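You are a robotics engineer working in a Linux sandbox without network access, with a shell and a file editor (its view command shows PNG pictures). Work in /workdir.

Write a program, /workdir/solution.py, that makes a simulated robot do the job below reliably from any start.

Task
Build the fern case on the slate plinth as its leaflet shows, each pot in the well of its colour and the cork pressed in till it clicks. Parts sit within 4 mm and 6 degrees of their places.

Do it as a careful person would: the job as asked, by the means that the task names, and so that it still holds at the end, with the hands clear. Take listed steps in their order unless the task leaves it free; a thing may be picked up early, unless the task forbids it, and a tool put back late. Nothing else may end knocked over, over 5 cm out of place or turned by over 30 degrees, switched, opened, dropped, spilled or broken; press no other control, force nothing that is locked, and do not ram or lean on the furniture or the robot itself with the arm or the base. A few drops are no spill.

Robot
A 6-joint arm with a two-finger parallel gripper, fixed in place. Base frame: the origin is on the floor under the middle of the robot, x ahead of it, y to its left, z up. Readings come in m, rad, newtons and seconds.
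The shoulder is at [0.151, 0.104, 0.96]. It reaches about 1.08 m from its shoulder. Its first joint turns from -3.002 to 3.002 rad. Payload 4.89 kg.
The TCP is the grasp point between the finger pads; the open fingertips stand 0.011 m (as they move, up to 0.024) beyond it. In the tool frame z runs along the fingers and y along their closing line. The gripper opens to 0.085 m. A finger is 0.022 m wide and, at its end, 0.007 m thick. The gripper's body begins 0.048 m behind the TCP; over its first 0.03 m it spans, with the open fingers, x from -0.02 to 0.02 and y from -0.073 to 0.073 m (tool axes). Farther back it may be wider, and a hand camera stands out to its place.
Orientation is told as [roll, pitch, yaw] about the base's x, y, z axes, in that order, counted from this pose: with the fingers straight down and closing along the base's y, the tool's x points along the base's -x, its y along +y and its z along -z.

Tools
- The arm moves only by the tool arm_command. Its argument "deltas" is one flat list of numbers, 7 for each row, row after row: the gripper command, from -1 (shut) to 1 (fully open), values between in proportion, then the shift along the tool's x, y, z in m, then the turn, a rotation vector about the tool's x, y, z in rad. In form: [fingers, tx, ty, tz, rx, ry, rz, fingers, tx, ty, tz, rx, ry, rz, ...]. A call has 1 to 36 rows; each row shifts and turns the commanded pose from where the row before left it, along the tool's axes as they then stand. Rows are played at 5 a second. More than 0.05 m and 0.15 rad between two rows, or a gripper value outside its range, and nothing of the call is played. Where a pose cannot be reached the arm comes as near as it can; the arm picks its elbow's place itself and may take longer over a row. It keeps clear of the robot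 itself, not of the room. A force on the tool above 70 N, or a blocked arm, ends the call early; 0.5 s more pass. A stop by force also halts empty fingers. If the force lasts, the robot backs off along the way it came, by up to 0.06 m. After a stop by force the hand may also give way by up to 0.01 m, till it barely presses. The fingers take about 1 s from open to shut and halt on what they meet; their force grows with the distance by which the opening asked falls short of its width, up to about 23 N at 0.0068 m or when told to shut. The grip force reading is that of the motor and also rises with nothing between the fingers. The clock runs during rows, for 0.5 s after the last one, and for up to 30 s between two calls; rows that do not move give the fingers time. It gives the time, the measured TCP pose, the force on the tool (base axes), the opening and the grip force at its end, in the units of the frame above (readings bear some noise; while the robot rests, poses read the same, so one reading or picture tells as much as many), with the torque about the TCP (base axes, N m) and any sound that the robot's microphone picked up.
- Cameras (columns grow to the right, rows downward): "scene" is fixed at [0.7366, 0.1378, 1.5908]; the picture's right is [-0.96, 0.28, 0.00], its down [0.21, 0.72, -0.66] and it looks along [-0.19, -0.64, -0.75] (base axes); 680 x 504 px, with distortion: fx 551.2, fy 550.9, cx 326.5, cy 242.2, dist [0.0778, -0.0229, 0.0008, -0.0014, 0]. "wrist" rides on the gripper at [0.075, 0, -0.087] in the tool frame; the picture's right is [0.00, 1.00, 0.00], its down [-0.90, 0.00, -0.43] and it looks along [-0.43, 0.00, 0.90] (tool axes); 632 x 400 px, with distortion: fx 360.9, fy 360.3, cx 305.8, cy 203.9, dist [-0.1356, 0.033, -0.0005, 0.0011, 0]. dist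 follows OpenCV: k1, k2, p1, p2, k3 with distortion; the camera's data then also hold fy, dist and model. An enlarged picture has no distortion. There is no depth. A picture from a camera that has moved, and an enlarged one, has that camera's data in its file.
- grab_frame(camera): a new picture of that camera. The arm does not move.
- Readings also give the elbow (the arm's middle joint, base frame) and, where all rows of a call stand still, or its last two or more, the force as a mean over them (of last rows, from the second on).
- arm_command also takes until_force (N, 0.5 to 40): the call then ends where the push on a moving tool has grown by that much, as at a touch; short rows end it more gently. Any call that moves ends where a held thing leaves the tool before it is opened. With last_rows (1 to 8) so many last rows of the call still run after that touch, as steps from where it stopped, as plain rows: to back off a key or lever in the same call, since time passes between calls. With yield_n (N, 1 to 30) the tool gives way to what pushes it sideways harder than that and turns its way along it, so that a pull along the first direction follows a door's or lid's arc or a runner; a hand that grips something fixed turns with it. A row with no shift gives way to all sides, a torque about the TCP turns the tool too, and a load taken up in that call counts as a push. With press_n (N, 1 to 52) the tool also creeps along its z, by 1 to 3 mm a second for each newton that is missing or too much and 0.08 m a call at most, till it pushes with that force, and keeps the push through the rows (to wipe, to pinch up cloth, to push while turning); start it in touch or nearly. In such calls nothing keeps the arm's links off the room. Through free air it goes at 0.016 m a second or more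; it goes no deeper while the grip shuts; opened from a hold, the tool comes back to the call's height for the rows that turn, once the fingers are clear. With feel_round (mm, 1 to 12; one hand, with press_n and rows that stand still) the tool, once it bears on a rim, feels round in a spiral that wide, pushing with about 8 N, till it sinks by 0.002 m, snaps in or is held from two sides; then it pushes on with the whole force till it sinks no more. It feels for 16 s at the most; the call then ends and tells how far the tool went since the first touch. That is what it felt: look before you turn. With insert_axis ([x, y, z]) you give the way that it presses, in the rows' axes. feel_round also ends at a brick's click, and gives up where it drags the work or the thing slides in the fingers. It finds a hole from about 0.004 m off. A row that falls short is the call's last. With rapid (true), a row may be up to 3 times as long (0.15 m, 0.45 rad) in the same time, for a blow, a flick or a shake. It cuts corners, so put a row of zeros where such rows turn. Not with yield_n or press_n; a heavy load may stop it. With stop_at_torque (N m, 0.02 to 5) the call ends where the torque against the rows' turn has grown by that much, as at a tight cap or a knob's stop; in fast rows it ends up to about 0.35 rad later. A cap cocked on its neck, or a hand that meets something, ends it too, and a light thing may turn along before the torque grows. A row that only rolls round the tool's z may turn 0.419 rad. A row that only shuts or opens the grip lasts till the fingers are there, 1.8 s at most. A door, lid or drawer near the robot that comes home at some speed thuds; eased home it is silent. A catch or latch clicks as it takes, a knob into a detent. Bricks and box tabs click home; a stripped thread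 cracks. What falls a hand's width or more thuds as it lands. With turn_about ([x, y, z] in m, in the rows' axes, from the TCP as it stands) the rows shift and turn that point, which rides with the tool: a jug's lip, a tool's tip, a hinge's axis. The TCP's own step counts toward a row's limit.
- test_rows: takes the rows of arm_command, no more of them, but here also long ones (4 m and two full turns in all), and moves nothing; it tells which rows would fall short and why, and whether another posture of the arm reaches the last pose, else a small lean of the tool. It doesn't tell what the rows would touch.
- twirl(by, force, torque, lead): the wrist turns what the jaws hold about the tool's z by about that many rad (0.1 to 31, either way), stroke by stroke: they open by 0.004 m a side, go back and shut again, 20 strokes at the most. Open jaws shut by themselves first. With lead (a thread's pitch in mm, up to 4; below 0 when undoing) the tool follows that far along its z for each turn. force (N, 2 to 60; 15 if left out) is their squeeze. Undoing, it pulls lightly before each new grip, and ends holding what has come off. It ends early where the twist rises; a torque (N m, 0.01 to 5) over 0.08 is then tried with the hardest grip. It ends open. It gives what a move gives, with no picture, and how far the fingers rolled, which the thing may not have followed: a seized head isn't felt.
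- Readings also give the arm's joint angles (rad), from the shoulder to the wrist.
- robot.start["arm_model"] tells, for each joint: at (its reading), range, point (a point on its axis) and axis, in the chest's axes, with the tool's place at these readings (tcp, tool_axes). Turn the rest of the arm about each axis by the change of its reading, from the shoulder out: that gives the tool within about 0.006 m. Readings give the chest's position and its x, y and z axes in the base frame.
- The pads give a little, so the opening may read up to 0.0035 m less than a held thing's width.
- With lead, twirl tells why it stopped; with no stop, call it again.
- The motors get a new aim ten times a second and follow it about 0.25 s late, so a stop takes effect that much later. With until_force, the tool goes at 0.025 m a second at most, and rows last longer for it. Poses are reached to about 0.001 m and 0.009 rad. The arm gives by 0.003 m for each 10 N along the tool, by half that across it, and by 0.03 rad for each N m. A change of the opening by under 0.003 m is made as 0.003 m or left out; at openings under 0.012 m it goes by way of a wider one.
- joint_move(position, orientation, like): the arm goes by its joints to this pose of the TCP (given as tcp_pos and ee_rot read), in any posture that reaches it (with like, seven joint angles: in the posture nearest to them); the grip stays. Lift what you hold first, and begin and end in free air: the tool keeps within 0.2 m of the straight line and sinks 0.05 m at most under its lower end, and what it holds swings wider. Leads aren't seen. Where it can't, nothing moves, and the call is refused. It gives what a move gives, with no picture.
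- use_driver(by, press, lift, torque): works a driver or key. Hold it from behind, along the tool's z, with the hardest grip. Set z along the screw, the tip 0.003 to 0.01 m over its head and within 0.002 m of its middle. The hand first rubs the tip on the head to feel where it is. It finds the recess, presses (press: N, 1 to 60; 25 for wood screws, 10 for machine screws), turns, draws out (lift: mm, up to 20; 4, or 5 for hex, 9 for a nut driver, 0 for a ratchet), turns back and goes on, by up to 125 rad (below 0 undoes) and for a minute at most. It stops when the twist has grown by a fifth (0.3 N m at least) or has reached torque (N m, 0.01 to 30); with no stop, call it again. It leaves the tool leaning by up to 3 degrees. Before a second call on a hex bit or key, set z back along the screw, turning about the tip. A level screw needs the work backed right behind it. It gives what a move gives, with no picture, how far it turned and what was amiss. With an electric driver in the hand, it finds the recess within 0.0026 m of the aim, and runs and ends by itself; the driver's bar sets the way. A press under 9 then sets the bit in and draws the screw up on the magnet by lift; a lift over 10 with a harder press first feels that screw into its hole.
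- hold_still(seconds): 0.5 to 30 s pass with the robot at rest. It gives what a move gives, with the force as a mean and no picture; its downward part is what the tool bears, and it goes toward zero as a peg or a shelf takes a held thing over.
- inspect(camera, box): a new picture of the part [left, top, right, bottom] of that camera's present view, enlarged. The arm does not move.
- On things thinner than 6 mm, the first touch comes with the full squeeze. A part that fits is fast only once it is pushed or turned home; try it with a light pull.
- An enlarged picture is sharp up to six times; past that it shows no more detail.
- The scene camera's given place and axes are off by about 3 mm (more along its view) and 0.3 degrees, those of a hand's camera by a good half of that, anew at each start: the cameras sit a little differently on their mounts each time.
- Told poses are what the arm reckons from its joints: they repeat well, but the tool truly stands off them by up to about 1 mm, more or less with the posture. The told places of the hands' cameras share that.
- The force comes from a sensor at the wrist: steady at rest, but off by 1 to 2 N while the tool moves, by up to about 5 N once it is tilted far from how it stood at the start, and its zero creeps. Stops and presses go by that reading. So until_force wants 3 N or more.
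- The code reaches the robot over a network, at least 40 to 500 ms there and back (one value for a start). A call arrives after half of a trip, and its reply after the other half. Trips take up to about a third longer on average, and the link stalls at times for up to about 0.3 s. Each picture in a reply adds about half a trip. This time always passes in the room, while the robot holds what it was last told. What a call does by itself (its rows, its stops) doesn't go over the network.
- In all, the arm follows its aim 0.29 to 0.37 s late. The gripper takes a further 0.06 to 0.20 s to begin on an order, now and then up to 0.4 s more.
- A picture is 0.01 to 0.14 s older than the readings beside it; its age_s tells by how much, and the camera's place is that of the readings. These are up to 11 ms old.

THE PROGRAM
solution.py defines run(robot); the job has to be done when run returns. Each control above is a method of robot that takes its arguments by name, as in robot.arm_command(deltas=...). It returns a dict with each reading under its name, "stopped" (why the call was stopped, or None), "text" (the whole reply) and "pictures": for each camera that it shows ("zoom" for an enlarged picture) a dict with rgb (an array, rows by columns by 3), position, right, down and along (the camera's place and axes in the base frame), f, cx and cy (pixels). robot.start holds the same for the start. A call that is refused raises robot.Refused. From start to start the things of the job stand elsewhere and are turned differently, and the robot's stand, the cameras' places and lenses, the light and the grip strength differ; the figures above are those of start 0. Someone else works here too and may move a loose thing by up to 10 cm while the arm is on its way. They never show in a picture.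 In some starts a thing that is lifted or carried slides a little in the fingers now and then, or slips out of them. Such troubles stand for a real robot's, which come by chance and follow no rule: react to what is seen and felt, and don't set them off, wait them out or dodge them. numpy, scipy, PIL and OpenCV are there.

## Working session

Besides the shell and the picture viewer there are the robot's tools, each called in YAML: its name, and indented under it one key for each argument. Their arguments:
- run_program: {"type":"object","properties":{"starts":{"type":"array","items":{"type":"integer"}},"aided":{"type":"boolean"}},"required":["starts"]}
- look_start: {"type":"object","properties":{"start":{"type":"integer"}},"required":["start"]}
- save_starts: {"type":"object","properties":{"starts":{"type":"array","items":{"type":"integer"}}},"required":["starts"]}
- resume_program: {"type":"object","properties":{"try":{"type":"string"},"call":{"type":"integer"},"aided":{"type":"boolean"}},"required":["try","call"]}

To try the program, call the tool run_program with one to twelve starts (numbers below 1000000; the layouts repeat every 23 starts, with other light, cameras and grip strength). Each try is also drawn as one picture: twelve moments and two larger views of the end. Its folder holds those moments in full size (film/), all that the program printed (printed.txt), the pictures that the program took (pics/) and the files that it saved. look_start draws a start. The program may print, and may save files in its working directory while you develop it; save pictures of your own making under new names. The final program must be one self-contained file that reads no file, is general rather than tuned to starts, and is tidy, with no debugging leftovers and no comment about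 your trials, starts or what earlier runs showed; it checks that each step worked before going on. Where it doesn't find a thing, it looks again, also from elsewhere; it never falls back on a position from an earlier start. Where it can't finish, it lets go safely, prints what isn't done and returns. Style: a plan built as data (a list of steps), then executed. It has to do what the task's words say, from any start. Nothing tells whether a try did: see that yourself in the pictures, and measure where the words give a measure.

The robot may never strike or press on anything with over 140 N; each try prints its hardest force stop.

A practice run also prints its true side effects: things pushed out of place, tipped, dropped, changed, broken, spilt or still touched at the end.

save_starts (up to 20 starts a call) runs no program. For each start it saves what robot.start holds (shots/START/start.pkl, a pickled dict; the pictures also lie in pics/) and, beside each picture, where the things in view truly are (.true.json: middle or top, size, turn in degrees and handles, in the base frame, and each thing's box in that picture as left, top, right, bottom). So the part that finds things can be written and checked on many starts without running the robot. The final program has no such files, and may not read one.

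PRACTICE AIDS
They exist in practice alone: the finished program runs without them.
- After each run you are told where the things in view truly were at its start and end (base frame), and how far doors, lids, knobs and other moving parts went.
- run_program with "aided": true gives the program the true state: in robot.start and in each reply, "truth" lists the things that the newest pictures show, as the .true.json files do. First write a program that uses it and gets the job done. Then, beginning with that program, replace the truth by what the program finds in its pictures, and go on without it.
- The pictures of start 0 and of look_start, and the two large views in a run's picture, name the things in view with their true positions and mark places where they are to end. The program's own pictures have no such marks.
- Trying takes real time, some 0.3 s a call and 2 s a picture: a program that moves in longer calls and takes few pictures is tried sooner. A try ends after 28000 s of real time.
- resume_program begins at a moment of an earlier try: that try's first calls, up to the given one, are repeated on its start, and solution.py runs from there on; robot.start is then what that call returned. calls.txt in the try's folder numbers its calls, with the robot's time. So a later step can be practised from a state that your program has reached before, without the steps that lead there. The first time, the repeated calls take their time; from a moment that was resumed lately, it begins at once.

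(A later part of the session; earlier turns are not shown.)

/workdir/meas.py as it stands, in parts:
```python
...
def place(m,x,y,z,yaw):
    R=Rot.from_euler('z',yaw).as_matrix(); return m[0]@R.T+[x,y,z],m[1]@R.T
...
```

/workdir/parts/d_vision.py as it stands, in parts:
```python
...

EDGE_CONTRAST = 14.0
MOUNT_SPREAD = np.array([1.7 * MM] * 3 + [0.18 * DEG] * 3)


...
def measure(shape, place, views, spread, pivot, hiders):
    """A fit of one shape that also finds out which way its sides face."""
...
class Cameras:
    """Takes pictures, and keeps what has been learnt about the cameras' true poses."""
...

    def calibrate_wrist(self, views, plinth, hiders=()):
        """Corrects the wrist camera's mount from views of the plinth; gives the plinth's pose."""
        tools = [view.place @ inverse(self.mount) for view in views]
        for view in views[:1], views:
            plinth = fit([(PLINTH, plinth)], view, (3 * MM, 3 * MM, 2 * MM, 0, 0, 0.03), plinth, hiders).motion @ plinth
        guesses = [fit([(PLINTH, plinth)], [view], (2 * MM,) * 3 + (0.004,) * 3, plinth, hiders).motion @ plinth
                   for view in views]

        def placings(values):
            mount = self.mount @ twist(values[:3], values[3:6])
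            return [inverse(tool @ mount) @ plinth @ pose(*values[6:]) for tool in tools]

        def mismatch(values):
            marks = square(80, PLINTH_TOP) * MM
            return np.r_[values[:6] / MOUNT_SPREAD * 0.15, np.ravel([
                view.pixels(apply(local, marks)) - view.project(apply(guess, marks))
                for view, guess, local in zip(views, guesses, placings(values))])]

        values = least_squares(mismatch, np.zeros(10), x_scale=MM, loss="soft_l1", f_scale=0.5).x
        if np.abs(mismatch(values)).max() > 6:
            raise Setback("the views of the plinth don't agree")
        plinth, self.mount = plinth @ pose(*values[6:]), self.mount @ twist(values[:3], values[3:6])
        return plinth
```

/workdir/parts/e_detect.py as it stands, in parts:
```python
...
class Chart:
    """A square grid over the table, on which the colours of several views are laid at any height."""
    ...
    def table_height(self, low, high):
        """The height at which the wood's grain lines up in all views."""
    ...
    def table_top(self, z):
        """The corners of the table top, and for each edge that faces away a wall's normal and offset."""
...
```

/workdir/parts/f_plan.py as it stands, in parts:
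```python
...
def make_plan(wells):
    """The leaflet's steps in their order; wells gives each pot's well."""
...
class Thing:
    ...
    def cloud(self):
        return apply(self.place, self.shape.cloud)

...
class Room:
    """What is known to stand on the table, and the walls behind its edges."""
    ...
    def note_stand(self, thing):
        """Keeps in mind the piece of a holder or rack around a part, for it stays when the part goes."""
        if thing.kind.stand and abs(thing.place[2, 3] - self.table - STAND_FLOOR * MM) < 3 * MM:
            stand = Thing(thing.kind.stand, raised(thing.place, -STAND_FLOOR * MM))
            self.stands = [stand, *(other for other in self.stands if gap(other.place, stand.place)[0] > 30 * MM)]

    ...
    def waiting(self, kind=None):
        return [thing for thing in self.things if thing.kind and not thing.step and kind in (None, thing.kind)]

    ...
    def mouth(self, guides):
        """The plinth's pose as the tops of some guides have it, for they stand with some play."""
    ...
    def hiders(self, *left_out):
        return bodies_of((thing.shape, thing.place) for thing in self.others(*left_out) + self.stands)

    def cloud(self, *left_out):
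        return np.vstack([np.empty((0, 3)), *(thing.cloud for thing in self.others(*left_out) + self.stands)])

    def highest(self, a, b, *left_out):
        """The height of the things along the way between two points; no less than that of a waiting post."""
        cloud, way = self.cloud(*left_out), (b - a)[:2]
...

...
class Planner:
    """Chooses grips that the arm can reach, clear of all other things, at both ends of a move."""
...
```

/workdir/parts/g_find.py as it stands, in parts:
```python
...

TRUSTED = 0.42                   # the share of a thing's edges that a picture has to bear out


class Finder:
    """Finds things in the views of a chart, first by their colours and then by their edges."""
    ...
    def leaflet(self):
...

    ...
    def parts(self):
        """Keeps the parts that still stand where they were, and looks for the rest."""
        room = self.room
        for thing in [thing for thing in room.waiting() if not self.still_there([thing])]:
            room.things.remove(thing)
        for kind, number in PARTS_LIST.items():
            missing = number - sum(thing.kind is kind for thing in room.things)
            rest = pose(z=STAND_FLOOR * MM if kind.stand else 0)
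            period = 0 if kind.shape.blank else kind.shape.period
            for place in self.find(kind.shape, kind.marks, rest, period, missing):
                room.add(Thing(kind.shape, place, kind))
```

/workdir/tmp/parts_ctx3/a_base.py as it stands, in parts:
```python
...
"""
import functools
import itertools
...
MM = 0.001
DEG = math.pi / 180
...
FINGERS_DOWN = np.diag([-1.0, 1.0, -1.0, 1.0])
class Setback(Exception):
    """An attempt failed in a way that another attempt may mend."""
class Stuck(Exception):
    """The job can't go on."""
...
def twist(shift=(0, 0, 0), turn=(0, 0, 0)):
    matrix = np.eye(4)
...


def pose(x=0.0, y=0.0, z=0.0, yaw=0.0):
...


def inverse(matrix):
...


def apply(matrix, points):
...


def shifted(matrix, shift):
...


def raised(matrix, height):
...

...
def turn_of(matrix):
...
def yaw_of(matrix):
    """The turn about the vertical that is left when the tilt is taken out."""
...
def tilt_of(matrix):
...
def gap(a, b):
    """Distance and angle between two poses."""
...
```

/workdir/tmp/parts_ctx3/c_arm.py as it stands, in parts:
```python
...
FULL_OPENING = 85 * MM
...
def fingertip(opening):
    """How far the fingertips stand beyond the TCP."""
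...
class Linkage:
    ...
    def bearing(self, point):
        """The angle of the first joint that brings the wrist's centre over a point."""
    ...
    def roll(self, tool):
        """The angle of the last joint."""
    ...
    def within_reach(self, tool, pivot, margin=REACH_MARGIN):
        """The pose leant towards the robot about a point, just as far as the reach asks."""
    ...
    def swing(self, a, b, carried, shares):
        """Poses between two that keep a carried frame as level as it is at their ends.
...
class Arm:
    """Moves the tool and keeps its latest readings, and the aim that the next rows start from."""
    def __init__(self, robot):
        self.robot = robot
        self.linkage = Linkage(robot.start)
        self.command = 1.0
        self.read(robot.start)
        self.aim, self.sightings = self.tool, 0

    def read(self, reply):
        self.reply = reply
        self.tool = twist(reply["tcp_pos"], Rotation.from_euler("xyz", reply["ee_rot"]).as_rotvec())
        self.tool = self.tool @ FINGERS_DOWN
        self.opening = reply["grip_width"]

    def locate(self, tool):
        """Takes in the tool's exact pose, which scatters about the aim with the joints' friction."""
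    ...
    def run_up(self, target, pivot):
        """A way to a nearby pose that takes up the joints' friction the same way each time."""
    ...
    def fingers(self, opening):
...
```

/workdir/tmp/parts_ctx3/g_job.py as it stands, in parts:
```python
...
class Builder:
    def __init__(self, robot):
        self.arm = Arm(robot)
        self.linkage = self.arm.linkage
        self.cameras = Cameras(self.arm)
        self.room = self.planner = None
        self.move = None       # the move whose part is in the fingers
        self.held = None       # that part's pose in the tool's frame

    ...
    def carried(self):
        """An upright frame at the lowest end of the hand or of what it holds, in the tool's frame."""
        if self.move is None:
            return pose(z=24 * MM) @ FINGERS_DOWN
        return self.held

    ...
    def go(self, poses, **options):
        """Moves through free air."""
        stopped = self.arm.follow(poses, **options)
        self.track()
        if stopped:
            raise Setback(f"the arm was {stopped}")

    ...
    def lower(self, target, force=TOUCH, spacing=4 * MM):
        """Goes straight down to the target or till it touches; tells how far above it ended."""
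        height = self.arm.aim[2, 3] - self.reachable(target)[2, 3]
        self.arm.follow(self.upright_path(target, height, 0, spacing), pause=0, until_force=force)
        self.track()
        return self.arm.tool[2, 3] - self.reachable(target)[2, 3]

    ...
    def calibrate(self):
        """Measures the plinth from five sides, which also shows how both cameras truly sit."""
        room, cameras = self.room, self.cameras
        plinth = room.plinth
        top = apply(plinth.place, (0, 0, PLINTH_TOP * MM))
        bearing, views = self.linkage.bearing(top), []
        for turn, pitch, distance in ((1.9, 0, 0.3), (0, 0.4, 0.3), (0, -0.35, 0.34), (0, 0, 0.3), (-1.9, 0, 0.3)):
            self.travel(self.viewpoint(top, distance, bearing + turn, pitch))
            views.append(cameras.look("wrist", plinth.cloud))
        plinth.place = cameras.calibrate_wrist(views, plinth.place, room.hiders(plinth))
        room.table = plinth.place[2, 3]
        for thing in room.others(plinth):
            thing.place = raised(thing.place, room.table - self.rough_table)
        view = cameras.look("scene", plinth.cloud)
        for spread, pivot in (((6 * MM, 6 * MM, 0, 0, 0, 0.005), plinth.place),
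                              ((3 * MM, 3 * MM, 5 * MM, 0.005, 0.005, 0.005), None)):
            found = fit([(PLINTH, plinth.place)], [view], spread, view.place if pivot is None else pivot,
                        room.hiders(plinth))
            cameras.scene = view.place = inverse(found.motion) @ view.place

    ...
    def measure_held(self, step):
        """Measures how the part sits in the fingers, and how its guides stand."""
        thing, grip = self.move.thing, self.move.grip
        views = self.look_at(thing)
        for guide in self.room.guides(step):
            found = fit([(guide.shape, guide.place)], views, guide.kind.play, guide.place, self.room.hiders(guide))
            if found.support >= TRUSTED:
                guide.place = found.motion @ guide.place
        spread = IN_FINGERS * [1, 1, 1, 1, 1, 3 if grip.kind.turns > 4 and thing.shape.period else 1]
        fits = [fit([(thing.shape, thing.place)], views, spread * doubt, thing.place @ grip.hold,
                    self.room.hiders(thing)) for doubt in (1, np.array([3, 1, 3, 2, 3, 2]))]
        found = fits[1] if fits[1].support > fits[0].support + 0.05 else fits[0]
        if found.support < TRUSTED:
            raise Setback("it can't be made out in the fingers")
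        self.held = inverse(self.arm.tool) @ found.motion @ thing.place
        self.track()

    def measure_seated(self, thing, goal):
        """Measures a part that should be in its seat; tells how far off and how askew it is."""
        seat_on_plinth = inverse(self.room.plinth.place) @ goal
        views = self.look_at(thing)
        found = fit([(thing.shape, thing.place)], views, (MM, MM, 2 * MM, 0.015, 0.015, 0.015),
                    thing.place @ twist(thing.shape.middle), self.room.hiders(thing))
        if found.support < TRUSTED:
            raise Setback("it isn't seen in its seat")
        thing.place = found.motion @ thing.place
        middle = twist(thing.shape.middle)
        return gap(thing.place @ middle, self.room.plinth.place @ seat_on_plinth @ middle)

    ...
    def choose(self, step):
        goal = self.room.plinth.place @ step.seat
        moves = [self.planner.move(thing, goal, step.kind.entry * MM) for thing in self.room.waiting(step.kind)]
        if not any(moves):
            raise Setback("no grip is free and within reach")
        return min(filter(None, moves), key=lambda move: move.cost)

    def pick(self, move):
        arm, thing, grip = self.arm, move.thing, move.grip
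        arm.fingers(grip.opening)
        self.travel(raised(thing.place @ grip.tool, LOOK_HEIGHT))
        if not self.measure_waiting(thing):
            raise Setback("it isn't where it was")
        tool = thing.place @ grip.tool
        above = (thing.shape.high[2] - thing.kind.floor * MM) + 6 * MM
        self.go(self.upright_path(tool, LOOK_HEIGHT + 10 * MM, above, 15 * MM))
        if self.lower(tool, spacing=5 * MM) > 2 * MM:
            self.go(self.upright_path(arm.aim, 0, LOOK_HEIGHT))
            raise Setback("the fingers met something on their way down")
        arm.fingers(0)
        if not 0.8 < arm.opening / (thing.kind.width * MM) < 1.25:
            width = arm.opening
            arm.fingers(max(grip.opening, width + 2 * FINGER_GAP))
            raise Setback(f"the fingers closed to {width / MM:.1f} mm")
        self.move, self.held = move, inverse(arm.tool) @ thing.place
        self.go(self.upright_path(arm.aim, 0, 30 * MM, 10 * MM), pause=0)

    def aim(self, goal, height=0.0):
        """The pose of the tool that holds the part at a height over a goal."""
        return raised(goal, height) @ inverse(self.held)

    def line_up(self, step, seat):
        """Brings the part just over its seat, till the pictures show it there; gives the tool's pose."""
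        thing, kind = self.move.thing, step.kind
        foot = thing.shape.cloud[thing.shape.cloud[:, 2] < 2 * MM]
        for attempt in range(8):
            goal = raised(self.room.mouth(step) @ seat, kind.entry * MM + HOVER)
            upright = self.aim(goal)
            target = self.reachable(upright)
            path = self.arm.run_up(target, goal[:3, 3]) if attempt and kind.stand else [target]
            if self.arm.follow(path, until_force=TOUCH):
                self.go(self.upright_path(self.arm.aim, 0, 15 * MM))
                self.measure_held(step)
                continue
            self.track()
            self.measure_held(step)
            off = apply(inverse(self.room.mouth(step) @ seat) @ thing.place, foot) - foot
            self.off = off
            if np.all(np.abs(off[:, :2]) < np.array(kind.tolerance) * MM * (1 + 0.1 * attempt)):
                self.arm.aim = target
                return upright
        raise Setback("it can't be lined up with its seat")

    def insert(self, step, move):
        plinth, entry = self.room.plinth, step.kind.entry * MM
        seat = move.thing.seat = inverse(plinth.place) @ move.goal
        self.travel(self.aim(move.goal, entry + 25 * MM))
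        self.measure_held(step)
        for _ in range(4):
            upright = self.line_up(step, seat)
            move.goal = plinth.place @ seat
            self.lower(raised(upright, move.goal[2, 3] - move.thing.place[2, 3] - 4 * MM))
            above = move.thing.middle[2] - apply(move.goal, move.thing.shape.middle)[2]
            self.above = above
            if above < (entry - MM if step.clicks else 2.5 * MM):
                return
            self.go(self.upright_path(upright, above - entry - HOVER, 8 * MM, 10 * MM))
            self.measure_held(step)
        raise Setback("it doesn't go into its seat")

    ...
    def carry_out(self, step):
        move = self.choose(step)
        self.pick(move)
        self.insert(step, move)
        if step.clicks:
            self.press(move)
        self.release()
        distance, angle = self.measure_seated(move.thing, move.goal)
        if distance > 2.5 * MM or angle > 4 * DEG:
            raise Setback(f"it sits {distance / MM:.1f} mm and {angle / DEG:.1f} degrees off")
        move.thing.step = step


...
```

```bash
cd /workdir; for r in 5 6 7 8 11 25; do grep -A60 "carry_out cork" runs/012_start$r/log.txt | grep -A12 "= line_up" | grep -v "fit\|^>" | cut -c1-150,330-420; echo; done; cat runs/012_start5/printed.txt; grep -h "= measure_seated\|= insert" runs/012_start5/log.txt
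```

```text
  = line_up [ 0.4   0.31 14.42]
 c301 arm n5 {'until_force': 6.0} t521 p[0.5773, -0.4977, 0.9987] r[-0.004, -0.08, -1.211] F[-0.3, 1.1, 0.4] T[-0.21, -0.06, -0.02] w0.0255 stopped inhe commanded pose now lies on the row's line, as far along as the tool got"}
  = lower 5.5
  = insert above 0.9
 c302 arm n13 {'until_force': 30} t524 p[0.577, -0.4979, 0.994] r[0.0, -0.094, -1.211] F[-0.6, 0.4, 3.4] T[0.0, -0.01, 0.01] w0.0255 stopped in row 13as asked; the commanded pose now lies on the row's line, as far along as the tool got"}
  = lower 20.3
 c303 arm n1  t526 p[0.5772, -0.498, 0.993] r[-0.005, -0.084, -1.211] F[-0.8, 0.8, 0.2] T[-0.11, -0.11, 0.01] w0.0381  
 c304 arm n5  t528 p[0.5772, -0.4975, 1.0633] r[-0.005, -0.084, -1.211] F[-0.2, 0.7, -0.5] T[-0.1, -0.02, 0.03] w0.0381  

  = line_up [ 0.18  0.57 13.27]
 c304 arm n5 {'until_force': 6.0} t459 p[0.6492, -0.4975, 0.998] r[0.003, 0.012, -0.258] F[1.1, -0.1, 0.5] T[-0.02, 0.03, 0.01] w0.0252 stopped in rowommanded pose now lies on the row's line, as far along as the tool got"}
  = lower 4.4
  = insert above 0.5
 c305 arm n13 {'until_force': 30} t462 p[0.6491, -0.4975, 0.9941] r[-0.002, 0.005, -0.258] F[0.8, -0.2, 2.3] T[-0.03, -0.06, 0.02] w0.0252 stopped in h as was asked; the commanded pose now lies on the row's line, as far along as the tool got
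  = lower 21.1
 c306 arm n1  t463 p[0.6483, -0.4971, 0.993] r[0.0, 0.014, -0.258] F[0.8, 0.8, -0.6] T[-0.12, 0.1, 0.01] w0.0374  
 c307 arm n5  t465 p[0.6484, -0.497, 1.064] r[0.0, 0.014, -0.258] F[0.4, 0.0, -0.8] T[-0.02, 0.04, -0.01] w0.0374  

  = line_up [ 0.39  0.43 13.47]
 c287 arm n5 {'until_force': 6.0} t441 p[0.5942, -0.3826, 0.9995] r[-0.009, 0.01, -0.738] F[0.2, 0.0, 0.9] T[0.0, 0.0, -0.01] w0.0255 stopped in row 5manded pose now lies on the row's line, as far along as the tool got"}
  = lower 4.6
  = insert above 0.7
 c288 arm n13 {'until_force': 30} t444 p[0.5941, -0.3824, 0.9939] r[-0.002, 0.0, -0.737] F[-0.3, -0.2, 2.9] T[0.05, -0.08, -0.01] w0.0251 stopped in r as was asked; the commanded pose now lies on the row's line, as far along as the tool got"
  = lower 19.4
 c289 arm n1  t445 p[0.593, -0.382, 0.9928] r[-0.004, 0.009, -0.736] F[0.1, -0.4, -0.1] T[0.06, 0.02, -0.02] w0.0376  
 c290 arm n5  t447 p[0.594, -0.3824, 1.0636] r[-0.004, 0.009, -0.736] F[-0.3, -0.3, -0.4] T[0.04, -0.04, -0.02] w0.0376  

  = line_up [ 0.33  0.65 13.6 ]
 c295 arm n5 {'until_force': 6.0} t452 p[0.726, -0.3731, 0.998] r[0.002, -0.006, -1.157] F[-0.7, 0.7, 1.5] T[-0.06, -0.12, 0.02] w0.0256 stopped in rocommanded pose now lies on the row's line, as far along as the tool got"}
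  = lower 5.8
  = insert above 1.9
 c296 arm n13 {'until_force': 30} t455 p[0.7261, -0.3733, 0.9933] r[0.004, -0.019, -1.155] F[0.0, 0.7, 3.3] T[-0.05, 0.04, 0.01] w0.0256 stopped in roas was asked; the commanded pose now lies on the row's line, as far along as the tool got"}
  = lower 20.3
 c297 arm n1  t457 p[0.7261, -0.3731, 0.9921] r[0.007, -0.011, -1.158] F[-0.1, -0.1, 1.0] T[0.02, -0.01, 0.01] w0.0380  
 c298 arm n5  t458 p[0.7258, -0.3741, 1.0623] r[0.007, -0.011, -1.158] F[-0.1, 0.7, 0.4] T[-0.1, -0.01, -0.01] w0.0380  

  = line_up [ 0.52  0.35 13.02]
 c280 arm n5 {'until_force': 6.0} t429 p[0.7109, -0.4464, 0.9988] r[-0.005, -0.08, -0.855] F[0.0, 0.2, 1.2] T[-0.05, -0.02, 0.0] w0.0256 stopped in rocommanded pose now lies on the row's line, as far along as the tool got"}
  = lower 4.5
  = insert above 0.8
 c281 arm n13 {'until_force': 30} t432 p[0.7108, -0.4467, 0.994] r[0.0, -0.085, -0.857] F[-0.6, 0.8, 3.1] T[-0.15, -0.15, -0.02] w0.0252 stopped in roas was asked; the commanded pose now lies on the row's line, as far along as the tool got"}
  = lower 20.2
 c282 arm n1  t434 p[0.7107, -0.4467, 0.9932] r[-0.007, -0.08, -0.857] F[0.3, 0.1, 0.3] T[-0.02, 0.05, 0.0] w0.0377  
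 c283 arm n5  t435 p[0.711, -0.4464, 1.0627] r[0.0, -0.075, -0.857] F[0.5, 0.2, 0.3] T[-0.04, 0.08, 0.0] w0.0377  

  = line_up [ 0.39  0.64 13.3 ]
 c307 arm n5 {'until_force': 6.0} t440 p[0.7172, -0.4833, 1.0001] r[0.007, -0.353, -0.586] F[-0.8, -1.4, 1.8] T[0.18, -0.13, 0.09] w0.0257 stopped in e commanded pose now lies on the row's line, as far along as the tool got"}
  = lower 5.8
  = insert above 1.7
 c308 arm n13 {'until_force': 30} t444 p[0.7169, -0.4834, 0.9936] r[0.005, -0.365, -0.585] F[0.4, -2.2, 3.0] T[0.16, -0.03, 0.09] w0.0257 stopped in r as was asked; the commanded pose now lies on the row's line, as far along as the tool got"
  = lower 18.5
 c309 arm n1  t445 p[0.7169, -0.4833, 0.9924] r[0.011, -0.353, -0.586] F[-0.7, -1.5, 0.8] T[0.2, -0.08, 0.11] w0.0384  
 c310 arm n5  t447 p[0.7179, -0.4833, 1.0626] r[0.011, -0.353, -0.586] F[-0.7, -1.3, 0.1] T[0.16, -0.11, 0.07] w0.0384  

all done
  = insert above 1.3
  = measure_seated (0.42 0.71 0.30 | 0.33 0.18 -0.11) 1.0 mm 0.4 deg
  = insert above 0.7
  = measure_seated (-0.39 -0.43 0.40 | 0.10 -0.00 -0.07) 0.8 mm 0.2 deg
  = insert above 1.0
  = measure_seated (-1.14 -0.17 0.34 | 0.52 -0.18 -0.14) 1.0 mm 0.6 deg
  = insert above 1.0
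  = measure_seated (-0.28 -0.34 0.18 | -0.02 -0.12 0.05) 0.4 mm 0.1 deg
  = insert above 0.7
  = measure_seated (-0.34 -0.09 0.11 | -0.14 0.04 0.29) 0.3 mm 0.3 deg
  = insert above 0.5
  = measure_seated (-0.72 0.40 0.01 | 0.15 0.08 -0.09) 0.1 mm 0.2 deg
  = insert above 1.1
  = measure_seated (0.60 0.15 0.10 | 0.07 -0.06 -0.20) 0.2 mm 0.2 deg
  = insert above 0.0
  = measure_seated (-0.50 -0.67 0.58 | -0.55 0.04 -0.02) 0.8 mm 0.5 deg
  = insert above 1.1
  = measure_seated (0.52 0.29 0.55 | 0.02 -0.03 -0.24) 0.6 mm 0.3 deg
  = insert above 0.4
  = measure_seated (-0.02 0.21 0.89 | -0.22 -0.02 0.18) 1.0 mm 0.3 deg
  = insert above 1.4
  = measure_seated (0.71 0.59 0.81 | 0.00 0.02 -0.17) 1.0 mm 0.2 deg
  = insert above -0.2
  = measure_seated (-0.13 0.38 -0.22 | 0.28 -0.37 0.02) 0.6 mm 0.5 deg
  = insert above 0.3
  = measure_seated (0.32 -0.34 0.44 | -0.13 -0.02 -0.01) 0.6 mm 0.1 deg
  = insert above 0.9
  = measure_seated (0.85 -0.70 -0.56 | -0.01 -0.27 0.01) 1.1 mm 0.3 deg
```

```bash
cd /workdir; cat > parts/h_job.py <<'E'
# ------------------------------------------------------------------------------ the job

ATTEMPTS = 6
HEADROOM = 30 * MM
LOOK_HEIGHT = 70 * MM
HOVER = 3.5 * MM
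TOUCH = 6.0
IN_FINGERS = np.array([2 * MM, 0.7 * MM, 2 * MM, 0.012, 0.04, 0.012])
SURVEYS = [                      # places of the tool about the shoulder: radius, azimuth and height
    [(radius, azimuth + turn, height) for radius, sweep in ((near, 1), (far, -1)) for azimuth in (0.45, 0.15, -0.15)[::sweep]]
    for near, far, turn, height in ((0.5, 0.7, 0, 0.2), (0.55, 0.74, 0.04, 0.17), (0.45, 0.64, 0.1, 0.2))]
CALIBRATION = [(1.9, 0, 0.3), (0, 0.4, 0.3), (0, -0.35, 0.34), (0, 0, 0.3), (-1.9, 0, 0.3)]


class Builder:
    def __init__(self, robot):
        self.arm = Arm(robot)
        self.linkage = self.arm.linkage
        self.cameras = Cameras(self.arm)
        self.room = Room(self.linkage.base[2] - 0.2)
        eye, along = self.cameras.scene[:3, 3], self.cameras.scene[:3, 2]
        self.focus = eye + along * (self.room.table - eye[2]) / along[2]
        self.surveys = itertools.cycle(SURVEYS)
        self.stale = True      # whether the table has to be surveyed before the next step
        self.move = None       # the move whose part is in the fingers
        self.held = None       # that part's pose in the tool's frame

    # --- getting about

    def carried(self):
        """An upright frame at the lowest end of the hand or of what it holds, in the tool's frame."""
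        if self.move is None:
            return pose(z=24 * MM) @ FINGERS_DOWN
        return self.held

    def reachable(self, tool):
        return self.linkage.within_reach(tool, (tool @ self.carried())[:3, 3])

    def upright_path(self, tool, start, end, spacing=30 * MM):
        heights = np.linspace(start, end, math.ceil(abs(end - start) / spacing) + 1)[1:]
        return [self.reachable(raised(tool, height)) for height in heights]

    def follow(self, poses, **options):
        """Moves, and keeps track of what the fingers hold; tells why it was stopped, if it was."""
        stopped = self.arm.follow(poses, **options)
        self.track()
        return stopped

    def go(self, poses, **options):
        """Moves through free air."""
        stopped = self.follow(poses, **options)
        if stopped:
            raise Setback(f"the arm was {stopped}")

    def track(self):
        if self.move is None:
            return
        thing = self.move.thing
        if self.arm.opening < 0.4 * thing.kind.width * MM:
            self.room.things.remove(thing)
            self.move = None
            raise Setback("it slipped out of the fingers")
        thing.place = self.arm.tool @ self.held

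    def rise(self, height):
        self.go(self.upright_path(self.arm.aim, 0, height, 18 * MM))

    def travel(self, target):
        """Rises above the things on the way, crosses over and comes down to the target."""
        carried, start = self.carried(), self.arm.aim
        level = self.room.highest(start[:3, 3], target[:3, 3], self.move and self.move.thing) + HEADROOM
        rise, fall = (max(0.0, level - (tool @ carried)[2, 3]) for tool in (start, target))
        ends = raised(start, rise), raised(target, fall)
        distance, angle = gap(*ends)
        turn = abs(self.linkage.roll(start) - self.linkage.roll(target))
        shares = np.linspace(0, 1, math.ceil(max(distance / 0.035, max(angle, turn) / 0.12)) + 1)[1:]
        crossing = [self.reachable(tool) for tool in self.linkage.swing(*ends, carried, shares)]
        self.go(self.upright_path(start, 0, rise) + crossing + self.upright_path(target, fall, 0))

    def lower(self, target, force=TOUCH, spacing=4 * MM):
        """Goes straight down to the target or till it touches; tells how far above it ended."""
        height = self.arm.aim[2, 3] - self.reachable(target)[2, 3]
        self.follow(self.upright_path(target, height, 0, spacing), pause=0, until_force=force)
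        return self.arm.tool[2, 3] - self.reachable(target)[2, 3]

    def face(self, point, turn, pitch, distance):
        """Takes the wrist camera to where it faces a point."""
        tool = pose(yaw=self.linkage.bearing(point) + turn) @ twist(turn=(0, pitch, 0)) @ FINGERS_DOWN
        tool = shifted(tool, point - apply(tool @ self.cameras.mount, (0, 0, distance)))
        self.travel(self.linkage.within_reach(tool, point))

    # --- looking about

    def survey(self):
        """Views of the whole table from well above it, from other places than the last time."""
        base, views = self.linkage.base, []
        heading = math.atan2(*(self.focus - base)[1::-1])
        places = next(self.surveys)
        self.rise(max(0.0, base[2] + 0.14 - self.arm.aim[2, 3]))
        self.arm.fingers(FULL_OPENING)
        for index, (radius, azimuth, height) in enumerate(places):
            self.travel(shifted(pose(yaw=heading + azimuth) @ pose(radius, 0, height) @ FINGERS_DOWN, base))
            views.append(self.cameras.look("wrist"))
            if index in (0, 3):
                views.append(self.cameras.look("scene"))
        return views

    def get_bearings(self):
        """Finds the table, the plinth and the leaflet; tells which well takes which pot."""
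        views, shoulder = self.survey(), self.linkage.base[2]
        table = Chart(views, self.focus, 0.45, 6 * MM).table_height(shoulder - 0.4, shoulder)
        chart = Chart(views, self.focus, 0.75)
        room = self.room = Room(table, *chart.table_top(table))
        finder = Finder(room, chart)
        room.plinth = room.add(Thing(PLINTH, finder.plinth()))
        room.table = room.plinth.place[2, 3]
        wells = finder.wells()
        Finder(room, Chart(views, self.focus, 0.9, 8 * MM)).leaflet()
        self.calibrate()
        return wells

    def calibrate(self):
        """Measures the plinth from five sides, which also shows how both cameras truly sit."""
        room, cameras, plinth, views = self.room, self.cameras, self.room.plinth, []
        for stance in CALIBRATION:
            self.face(apply(plinth.place, (0, 0, PLINTH_TOP * MM)), *stance)
            views.append(cameras.look("wrist", plinth.cloud))
        plinth.place = cameras.calibrate_wrist(views, plinth.place)
        room.table = plinth.place[2, 3]
        cameras.calibrate_scene(cameras.look("scene", plinth.cloud), plinth.place)

    def take_stock(self):
        finder = Finder(self.room, Chart(self.survey(), self.focus, 0.75))
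        finder.case()
        finder.parts()
        self.stale = False

    # --- measuring

    def measure_waiting(self, thing):
        """Measures a part where it waits."""
        view = self.cameras.look("wrist", apply(thing.place, thing.shape.halo))
        turn = 0.12 if thing.shape.blank else 0.05 * bool(thing.shape.period)
        found = measure(thing.shape, thing.place, [view], (3 * MM, 3 * MM, 0, 0, 0, turn), pose(*thing.middle),
                        self.room.hiders(thing))
        if found.support < TRUSTED:
            self.room.things.remove(thing)
            raise Setback("it isn't where it was")
        thing.place = found.motion @ thing.place
        self.room.note_stand(thing)

    def look_at(self, thing):
        """Both cameras' views of a part; if it is at the case, the case is measured anew in each."""
        room = self.room
        case = [member for member in room.case() if member is not thing]
        points = np.vstack([thing.cloud, *(member.cloud for member in case)])
        points = points[np.linalg.norm(points - thing.place[:3, 3], axis=1) < 0.11]
        wrist, scene = (self.cameras.look(camera, points) for camera in ("wrist", "scene"))
        self.track()
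        if np.linalg.norm((thing.middle - room.plinth.middle)[:2]) > 0.11:
            return [wrist, scene]
        by_wrist, by_scene = (fit([(member.shape, member.place) for member in case], [view], (MM, MM, 0, 0, 0, 0.004),
                                  room.plinth.place, room.hiders(*case)) for view in (wrist, scene))
        if max(by_wrist.support, by_scene.support) < TRUSTED:
            raise Setback("the plinth isn't where it was")
        motion = by_wrist.motion if by_wrist.support >= TRUSTED else np.eye(4)
        for member in case:
            member.place = motion @ member.place
        if by_scene.support >= TRUSTED:
            scene.place = motion @ inverse(by_scene.motion) @ scene.place
        return [wrist, scene]

    def measure_held(self, guides):
        """Measures how the part sits in the fingers, and how its guides stand."""
        thing, grip = self.move.thing, self.move.grip
        views = self.look_at(thing)
        for guide in guides:
            found = fit([(guide.shape, guide.place)], views, guide.kind.play, guide.place, self.room.hiders(guide))
            if found.support >= TRUSTED:
                guide.place = found.motion @ guide.place
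        spread = IN_FINGERS * [1, 1, 1, 1, 1, 3 if grip.kind.turns > 4 and thing.shape.period else 1]
        fits = [fit([(thing.shape, thing.place)], views, spread * doubt, thing.place @ grip.hold,
                    self.room.hiders(thing)) for doubt in (1, np.array([3, 1, 3, 2, 3, 2]))]
        found = fits[1] if fits[1].support > fits[0].support + 0.05 else fits[0]
        if found.support < TRUSTED:
            raise Setback("it can't be made out in the fingers")
        self.held = inverse(self.arm.tool) @ found.motion @ thing.place
        self.track()

    def check_seated(self, thing):
        """Makes sure that a part sits in its seat, from other sides too if the first look leaves doubt."""
        middle, fault = twist(thing.shape.middle), "it isn't seen in its seat"
        for turn in (None, 0.9, -0.9):
            if turn:
                self.face(thing.middle, turn, 0, 0.28)
            found = fit([(thing.shape, thing.place)], self.look_at(thing), (MM, MM, 2 * MM, 0.015, 0.015, 0.015),
                        thing.place @ middle, self.room.hiders(thing))
            if found.support >= TRUSTED:
                thing.place = found.motion @ thing.place
                distance, angle = self.off = gap(thing.place @ middle, self.room.plinth.place @ thing.seat @ middle)
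                if distance < 3 * MM and angle < 4 * DEG:
                    return
                fault = f"it sits {distance / MM:.1f} mm and {angle / DEG:.1f} degrees off"
        raise Setback(fault)

    # --- handling a part

    def choose(self, step):
        parts = self.room.waiting(step.kind)
        if not parts:
            raise Setback("it isn't found")
        planner, goal = Planner(self.room, self.linkage), self.room.plinth.place @ step.seat
        moves = [move for move in (planner.move(thing, goal) for thing in parts) if move]
        if not moves:
            raise Setback("no grip is free and within reach")
        return min(moves, key=lambda move: move.cost)

    def approach(self, step):
        """Hovers over a part for the step; chooses anew where a close look shows it to stand otherwise."""
        for _ in range(8):
            move = self.choose(step)
            expected = move.thing.place
            self.travel(raised(expected @ move.grip.tool, LOOK_HEIGHT))
            self.arm.fingers(move.grip.opening)
            self.measure_waiting(move.thing)
            distance, angle = gap(expected, move.thing.place)
            if distance < 4 * MM and angle < 0.1:
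                return move
        raise Setback("it can't be measured")

    def pick(self, move):
        arm, thing, grip = self.arm, move.thing, move.grip
        tool = thing.place @ grip.tool
        above = (thing.shape.high[2] - thing.kind.floor * MM) + 6 * MM
        self.go(self.upright_path(tool, LOOK_HEIGHT + 10 * MM, above, 15 * MM))
        if self.lower(tool, spacing=5 * MM) > 2 * MM:
            raise Setback("the fingers met something on their way down")
        arm.fingers(0)
        width = arm.opening
        if not 0.8 < width / (thing.kind.width * MM) < 1.25:
            arm.fingers(max(grip.opening, width + 2 * FINGER_GAP))
            raise Setback(f"the fingers closed to {width / MM:.1f} mm")
        self.move, self.held, move.origin = move, inverse(arm.tool) @ thing.place, thing.place
        self.go(self.upright_path(arm.aim, 0, 30 * MM, 10 * MM), pause=0)

    def aim(self, goal, height=0.0):
        """The pose of the tool that holds the part at a height over a goal."""
        return raised(goal, height) @ inverse(self.held)

    def line_up(self, goal, depth, guides):
        """Brings the part just over its seat, till the pictures show it there; gives the tool's pose."""
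        thing, kind = self.move.thing, self.move.thing.kind
        foot = thing.shape.cloud[thing.shape.cloud[:, 2] < 2 * MM]
        for attempt in range(8):
            over = raised(goal(), depth + HOVER)
            upright = self.aim(over)
            target = self.reachable(upright)
            path = self.arm.run_up(target, over[:3, 3]) if attempt and kind.stand else [target]
            touched = self.follow(path, until_force=TOUCH)
            if touched:
                self.rise(15 * MM)
            self.measure_held(guides)
            off = self.off = apply(inverse(goal()) @ thing.place, foot) - foot
            if not touched and np.all(np.abs(off[:, :2]) < np.array(kind.tolerance) * MM * (1 + 0.1 * attempt)):
                self.arm.aim = target
                return upright
        raise Setback("it can't be lined up with its seat")

    def set_down(self, goal, depth, guides=()):
        """Lowers the held part into a seat of some depth; goal() gives the seat's pose as last measured."""
        thing = self.move.thing
        self.travel(self.aim(goal(), depth + 25 * MM))
        self.measure_held(guides)
        for _ in range(4):
            upright = self.line_up(goal, depth, guides)
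            self.lower(raised(upright, goal()[2, 3] - thing.place[2, 3] - 6 * MM))
            above = self.above = thing.middle[2] - apply(goal(), thing.shape.middle)[2]
            if above < np.clip(0.45 * depth, 3 * MM, 7 * MM):
                return
            self.go(self.upright_path(upright, above - depth - HOVER, 8 * MM, 10 * MM))
            self.measure_held(guides)
        raise Setback("it doesn't go into its seat")

    def release(self):
        self.arm.fingers(self.move.grip.opening)
        self.move = None
        self.rise(LOOK_HEIGHT)

    def put_back(self):
        """Takes the held part back to where it came from; failing that, lowers it till it rests."""
        origin, kind = self.move.origin, self.move.thing.kind
        try:
            self.set_down(lambda: origin, (STAND_TOP - STAND_FLOOR) * MM if kind.stand else 0.0)
        except Setback:
            if self.move:
                self.travel(self.aim(origin, 50 * MM))
                self.lower(self.aim(origin, -10 * MM))
        if self.move:
            self.release()

    def press_home(self, thing):
        """Presses the held part till it clicks, harder if it doesn't, and at last with shut fingertips."""
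        for force in (30, 40):
            if not self.arm.clicked:
                self.lower(raised(self.arm.aim, -12 * MM), force, 2 * MM)
        self.release()
        if not self.arm.clicked:
            self.arm.fingers(0)
            tool = pose(*thing.place[:3, 3], yaw_of(self.arm.aim @ FINGERS_DOWN)) @ FINGERS_DOWN
            tool = raised(tool, thing.shape.high[2] + fingertip(0))
            self.travel(raised(tool, 10 * MM))
            self.lower(raised(tool, -15 * MM), 35, 2 * MM)
            self.rise(LOOK_HEIGHT)

    # --- one step, and what follows a setback

    def carry_out(self, step):
        room = self.room
        if self.stale:
            self.take_stock()
        move = self.approach(step)
        thing, guides = move.thing, room.guides(step)
        thing.seat = inverse(room.plinth.place) @ move.goal
        self.pick(move)
        self.arm.clicked = False
        self.set_down(lambda: room.mouth(guides) @ thing.seat, step.kind.entry * MM, guides)
        if step.clicks:
            self.press_home(thing)
            if not self.arm.clicked:
                raise Stuck("no click was heard")
        else:
            self.release()
            self.check_seated(thing)
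        thing.step = step

    def recover(self):
        """Empties the hand and lifts it clear."""
        self.stale = True
        if self.move:
            self.put_back()
        else:
            self.rise(LOOK_HEIGHT)

    def persist(self, label, action, *arguments):
        """Tries an action till it works, recovering from each setback."""
        for _ in range(ATTEMPTS):
            try:
                return action(*arguments)
            except Setback as setback:
                reason = str(setback)
                print(f"{label}: {reason}")
            with contextlib.suppress(Setback):
                self.recover()
        raise Stuck(reason)


def run(robot):
    builder, left = Builder(robot), ["the whole case"]
    try:
        plan = make_plan(builder.persist("survey", builder.get_bearings))
        left = [step.label for step in plan]
        for step in plan:
            builder.persist(step.label, builder.carry_out, step)
            left.remove(step.label)
        print("The fern case is built.")
    except (Stuck, robot.Refused) as reason:
        print(f"Stopped, for {reason}. Not done: {', '.join(left)}.")
    with contextlib.suppress(Setback, robot.Refused):
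        builder.recover()
E
python3 - <<'E'
def sub(f,a,b,n=1):
    s=open(f).read(); assert s.count(a)>=1,(f,a); open(f,'w').write(s.replace(a,b,n))
sub('parts/a_base.py','import functools','import contextlib\nimport functools')
f='parts/c_arm.py'
sub(f,'''        self.command = 1.0
''','''        self.command, self.clicked = 1.0, False
''')
sub(f,'''        self.opening = reply["grip_width"]
''','''        self.opening = reply["grip_width"]
        self.clicked |= any(word in str(reply.get("heard")) for word in ("snap", "click"))
''')
f='parts/d_vision.py'
s=open(f).read()
s=s.replace("def calibrate_wrist(self, views, plinth, hiders=()):","def calibrate_wrist(self, views, plinth):").replace("0, 0, 0.03), plinth, hiders).motion","0, 0, 0.03), plinth).motion").replace("(0.004,) * 3, plinth, hiders).motion","(0.004,) * 3, plinth).motion")
s=s.rstrip('\n')+'''

    def calibrate_scene(self, view, plinth):
        """Corrects the scene camera's pose from a view of the plinth."""
        for spread, pivot in (((6 * MM, 6 * MM, 0, 0, 0, 0.005), plinth),
                              ((3 * MM, 3 * MM, 5 * MM, 0.005, 0.005, 0.005), view.place)):
            found = fit([(PLINTH, plinth)], [view], spread, pivot)
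            if found.support >= TRUSTED:
                self.scene = view.place = inverse(found.motion) @ view.place


'''
s=s.replace('EDGE_CONTRAST = 14.0\n','EDGE_CONTRAST = 14.0\nTRUSTED = 0.42                   # the share of a thing\'s edges that the pictures have to bear out\n')
open(f,'w').write(s)
sub('parts/g_find.py','''TRUSTED = 0.42                   # the share of a thing's edges that a picture has to bear out


''','')
sub('parts/g_find.py','''                room.add(Thing(kind.shape, place, kind))
''','''                room.note_stand(room.add(Thing(kind.shape, place, kind)))
''')
E
cat > hooks.py <<'E'
# dev only: logging wrappers, executed after the parts
import os, time, traceback
LOG=open('log.txt','w')
def log(*a): print(*a,file=LOG,flush=True)
def show(T): return '(%.2f %.2f %.2f | %.2f %.2f %.2f)'%(*(T[:3,3]*1000),*np.degrees(turn_of(T)))
SN={id(v):k for k,v in list(globals().items()) if isinstance(v,Shape)}; SN[id(POST.blank)]='POST.blank'
_fit=fit; NF=[0]; CALL=[0]
def fit(items,views,spread,pivot,hiders=()):
    f=_fit(items,views,spread,pivot,hiders); NF[0]+=1; fr=sys._getframe(1)
    while fr.f_code.co_name in('<listcomp>','<genexpr>','measure','<lambda>'): fr=fr.f_back
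    who=fr.f_code.co_name
    if who!='find': log('   fit%03d %s %s x%d v%s %s sup %.2f n %d'%(NF[0],who,SN.get(id(items[-1][0])),len(items),[getattr(v,'n',0) for v in views],show(inverse(pivot)@f.motion@pivot),f.support,f.count))
    pickle.dump(dict(items=[(SN.get(id(s)),p) for s,p in items],views=[(getattr(v,'n',0),getattr(v,'cam',''),v.place,[(s.corners,p) for s,p in v.hiders]) for v in views],spread=spread,pivot=pivot,hiders=[(s.corners,p) for s,p in hiders],motion=f.motion,tag=NF[0]),FITS); FITS.flush()
    return f
FITS=open('fits.pkl','wb'); REPLIES=open('replies.pkl','wb')
_look=Cameras.look
def look(self,camera,points=None):
    v=_look(self,camera,points); v.n=CALL[0]; v.cam=camera; return v
Cameras.look=look
def note(self,*w):
    if len(w)==4:
        P=w[2].motion@w[3]; log('   cand%03d %s col %.2f sup %.2f n %d at %.4f %.4f %.4f yaw %.1f'%(NF[0],SN.get(id(w[0])),w[1],w[2].support,w[2].count,*apply(P,w[0].middle),yaw_of(P)/DEG))
    elif not isinstance(w[0],Shape): log('   note',*w)
Finder.note=note
def bare(r):
    r=dict(r); r['pictures']={c:{k:v for k,v in p.items() if k!='rgb'} for c,p in r.get('pictures',{}).items()}; return r
class Spy:
    def __init__(s,robot): s._r=robot; s.start=robot.start; s.Refused=robot.Refused; pickle.dump(('start',{},bare(robot.start)),REPLIES)
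    def __getattr__(s,name):
        f=getattr(s._r,name)
        def g(**k):
            r=f(**k); CALL[0]+=1; pickle.dump((name,k,bare(r)),REPLIES); REPLIES.flush()
            if name not in('inspect','grab_frame'):
                log(' c%d %s n%d %s t%.0f p%s r%s F%s T%s w%.4f %s %s'%(CALL[0],name[:3],len(k.get('deltas',[]))//7,{a:b for a,b in k.items() if a!='deltas'} or '',r['t'],r['tcp_pos'],r['ee_rot'],r['force'],r['ft_torque'],r['grip_width'],(r['stopped'] or '')[:60],r.get('heard','')))
            return r
        return g
def traced(cls,name,after=None):
    f=getattr(cls,name)
    def g(self,*a,**k):
        log('>',name,*[getattr(x,'label','') for x in a])
        try: r=f(self,*a,**k)
        except Setback as e: log('  SETBACK in',name,e); raise
        if after: log('  =',name,after(self,r,*a))
        return r
    setattr(cls,name,g)
for _n in ('carry_out','pick','release','put_back','recover','survey','press_home'): traced(Builder,_n)
traced(Builder,'calibrate',lambda s,r:'plinth %s mount %s walls %s'%(show(s.room.plinth.place),show(inverse(s.cameras.told_mount)@s.cameras.mount),[(round(math.degrees(math.atan2(n[1],n[0]))),round(float(x),2)) for n,x in s.room.walls]))
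traced(Builder,'take_stock',lambda s,r:''.join('\n      stock %s %.4f %.4f %.4f yaw %.1f tilt %.0f'%(t.kind.name,*t.middle,yaw_of(t.place)/DEG,tilt_of(t.place)/DEG) for t in s.room.waiting()))
traced(Builder,'set_down',lambda s,r,*a:'above %.1f'%(s.above*1e3))
traced(Builder,'choose',lambda s,m,*a:'az %.0f lean %.0f off %.0f cost %.1f'%(m.grip.azimuth/DEG,m.grip.lean/DEG,m.grip.offset,m.cost))
traced(Builder,'measure_held',lambda s,r,*a:'grip %s goal %s'%(show(inverse(s.move.grip.hold)@s.move.grip.tool@s.held@s.move.grip.hold),show(inverse(s.move.goal)@s.move.thing.place)))
traced(Builder,'line_up',lambda s,r,*a:np.abs(s.off).max(0).round(5)*1e3)
traced(Builder,'check_seated',lambda s,r,t:'%s %.1f mm %.1f deg'%(show(inverse(s.room.plinth.place@t.seat)@t.place),s.off[0]*1e3,s.off[1]/DEG))
_run=run
def run(robot):
    try: _run(Spy(robot))
    except Exception: log(traceback.format_exc()); raise
E
cat > tmp/sol_dev.py <<'E'
import sys, glob, pickle
for _f in sorted(glob.glob('/workdir/parts/[a-z]_*.py'))+['/workdir/hooks.py']: exec(compile(open(_f).read(),_f,'exec'))
E
cp tmp/sol_dev.py solution.py; cat >> solution.py <<'E'
def _run(robot):
    b=Builder(robot); print(list(b.persist('survey',b.get_bearings).values())); b.take_stock(); print(len(b.room.waiting()))
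E
python3 -c "
import os; os.chdir('/tmp'); exec(open('/workdir/solution.py').read())"
```

```text
(no output)
```

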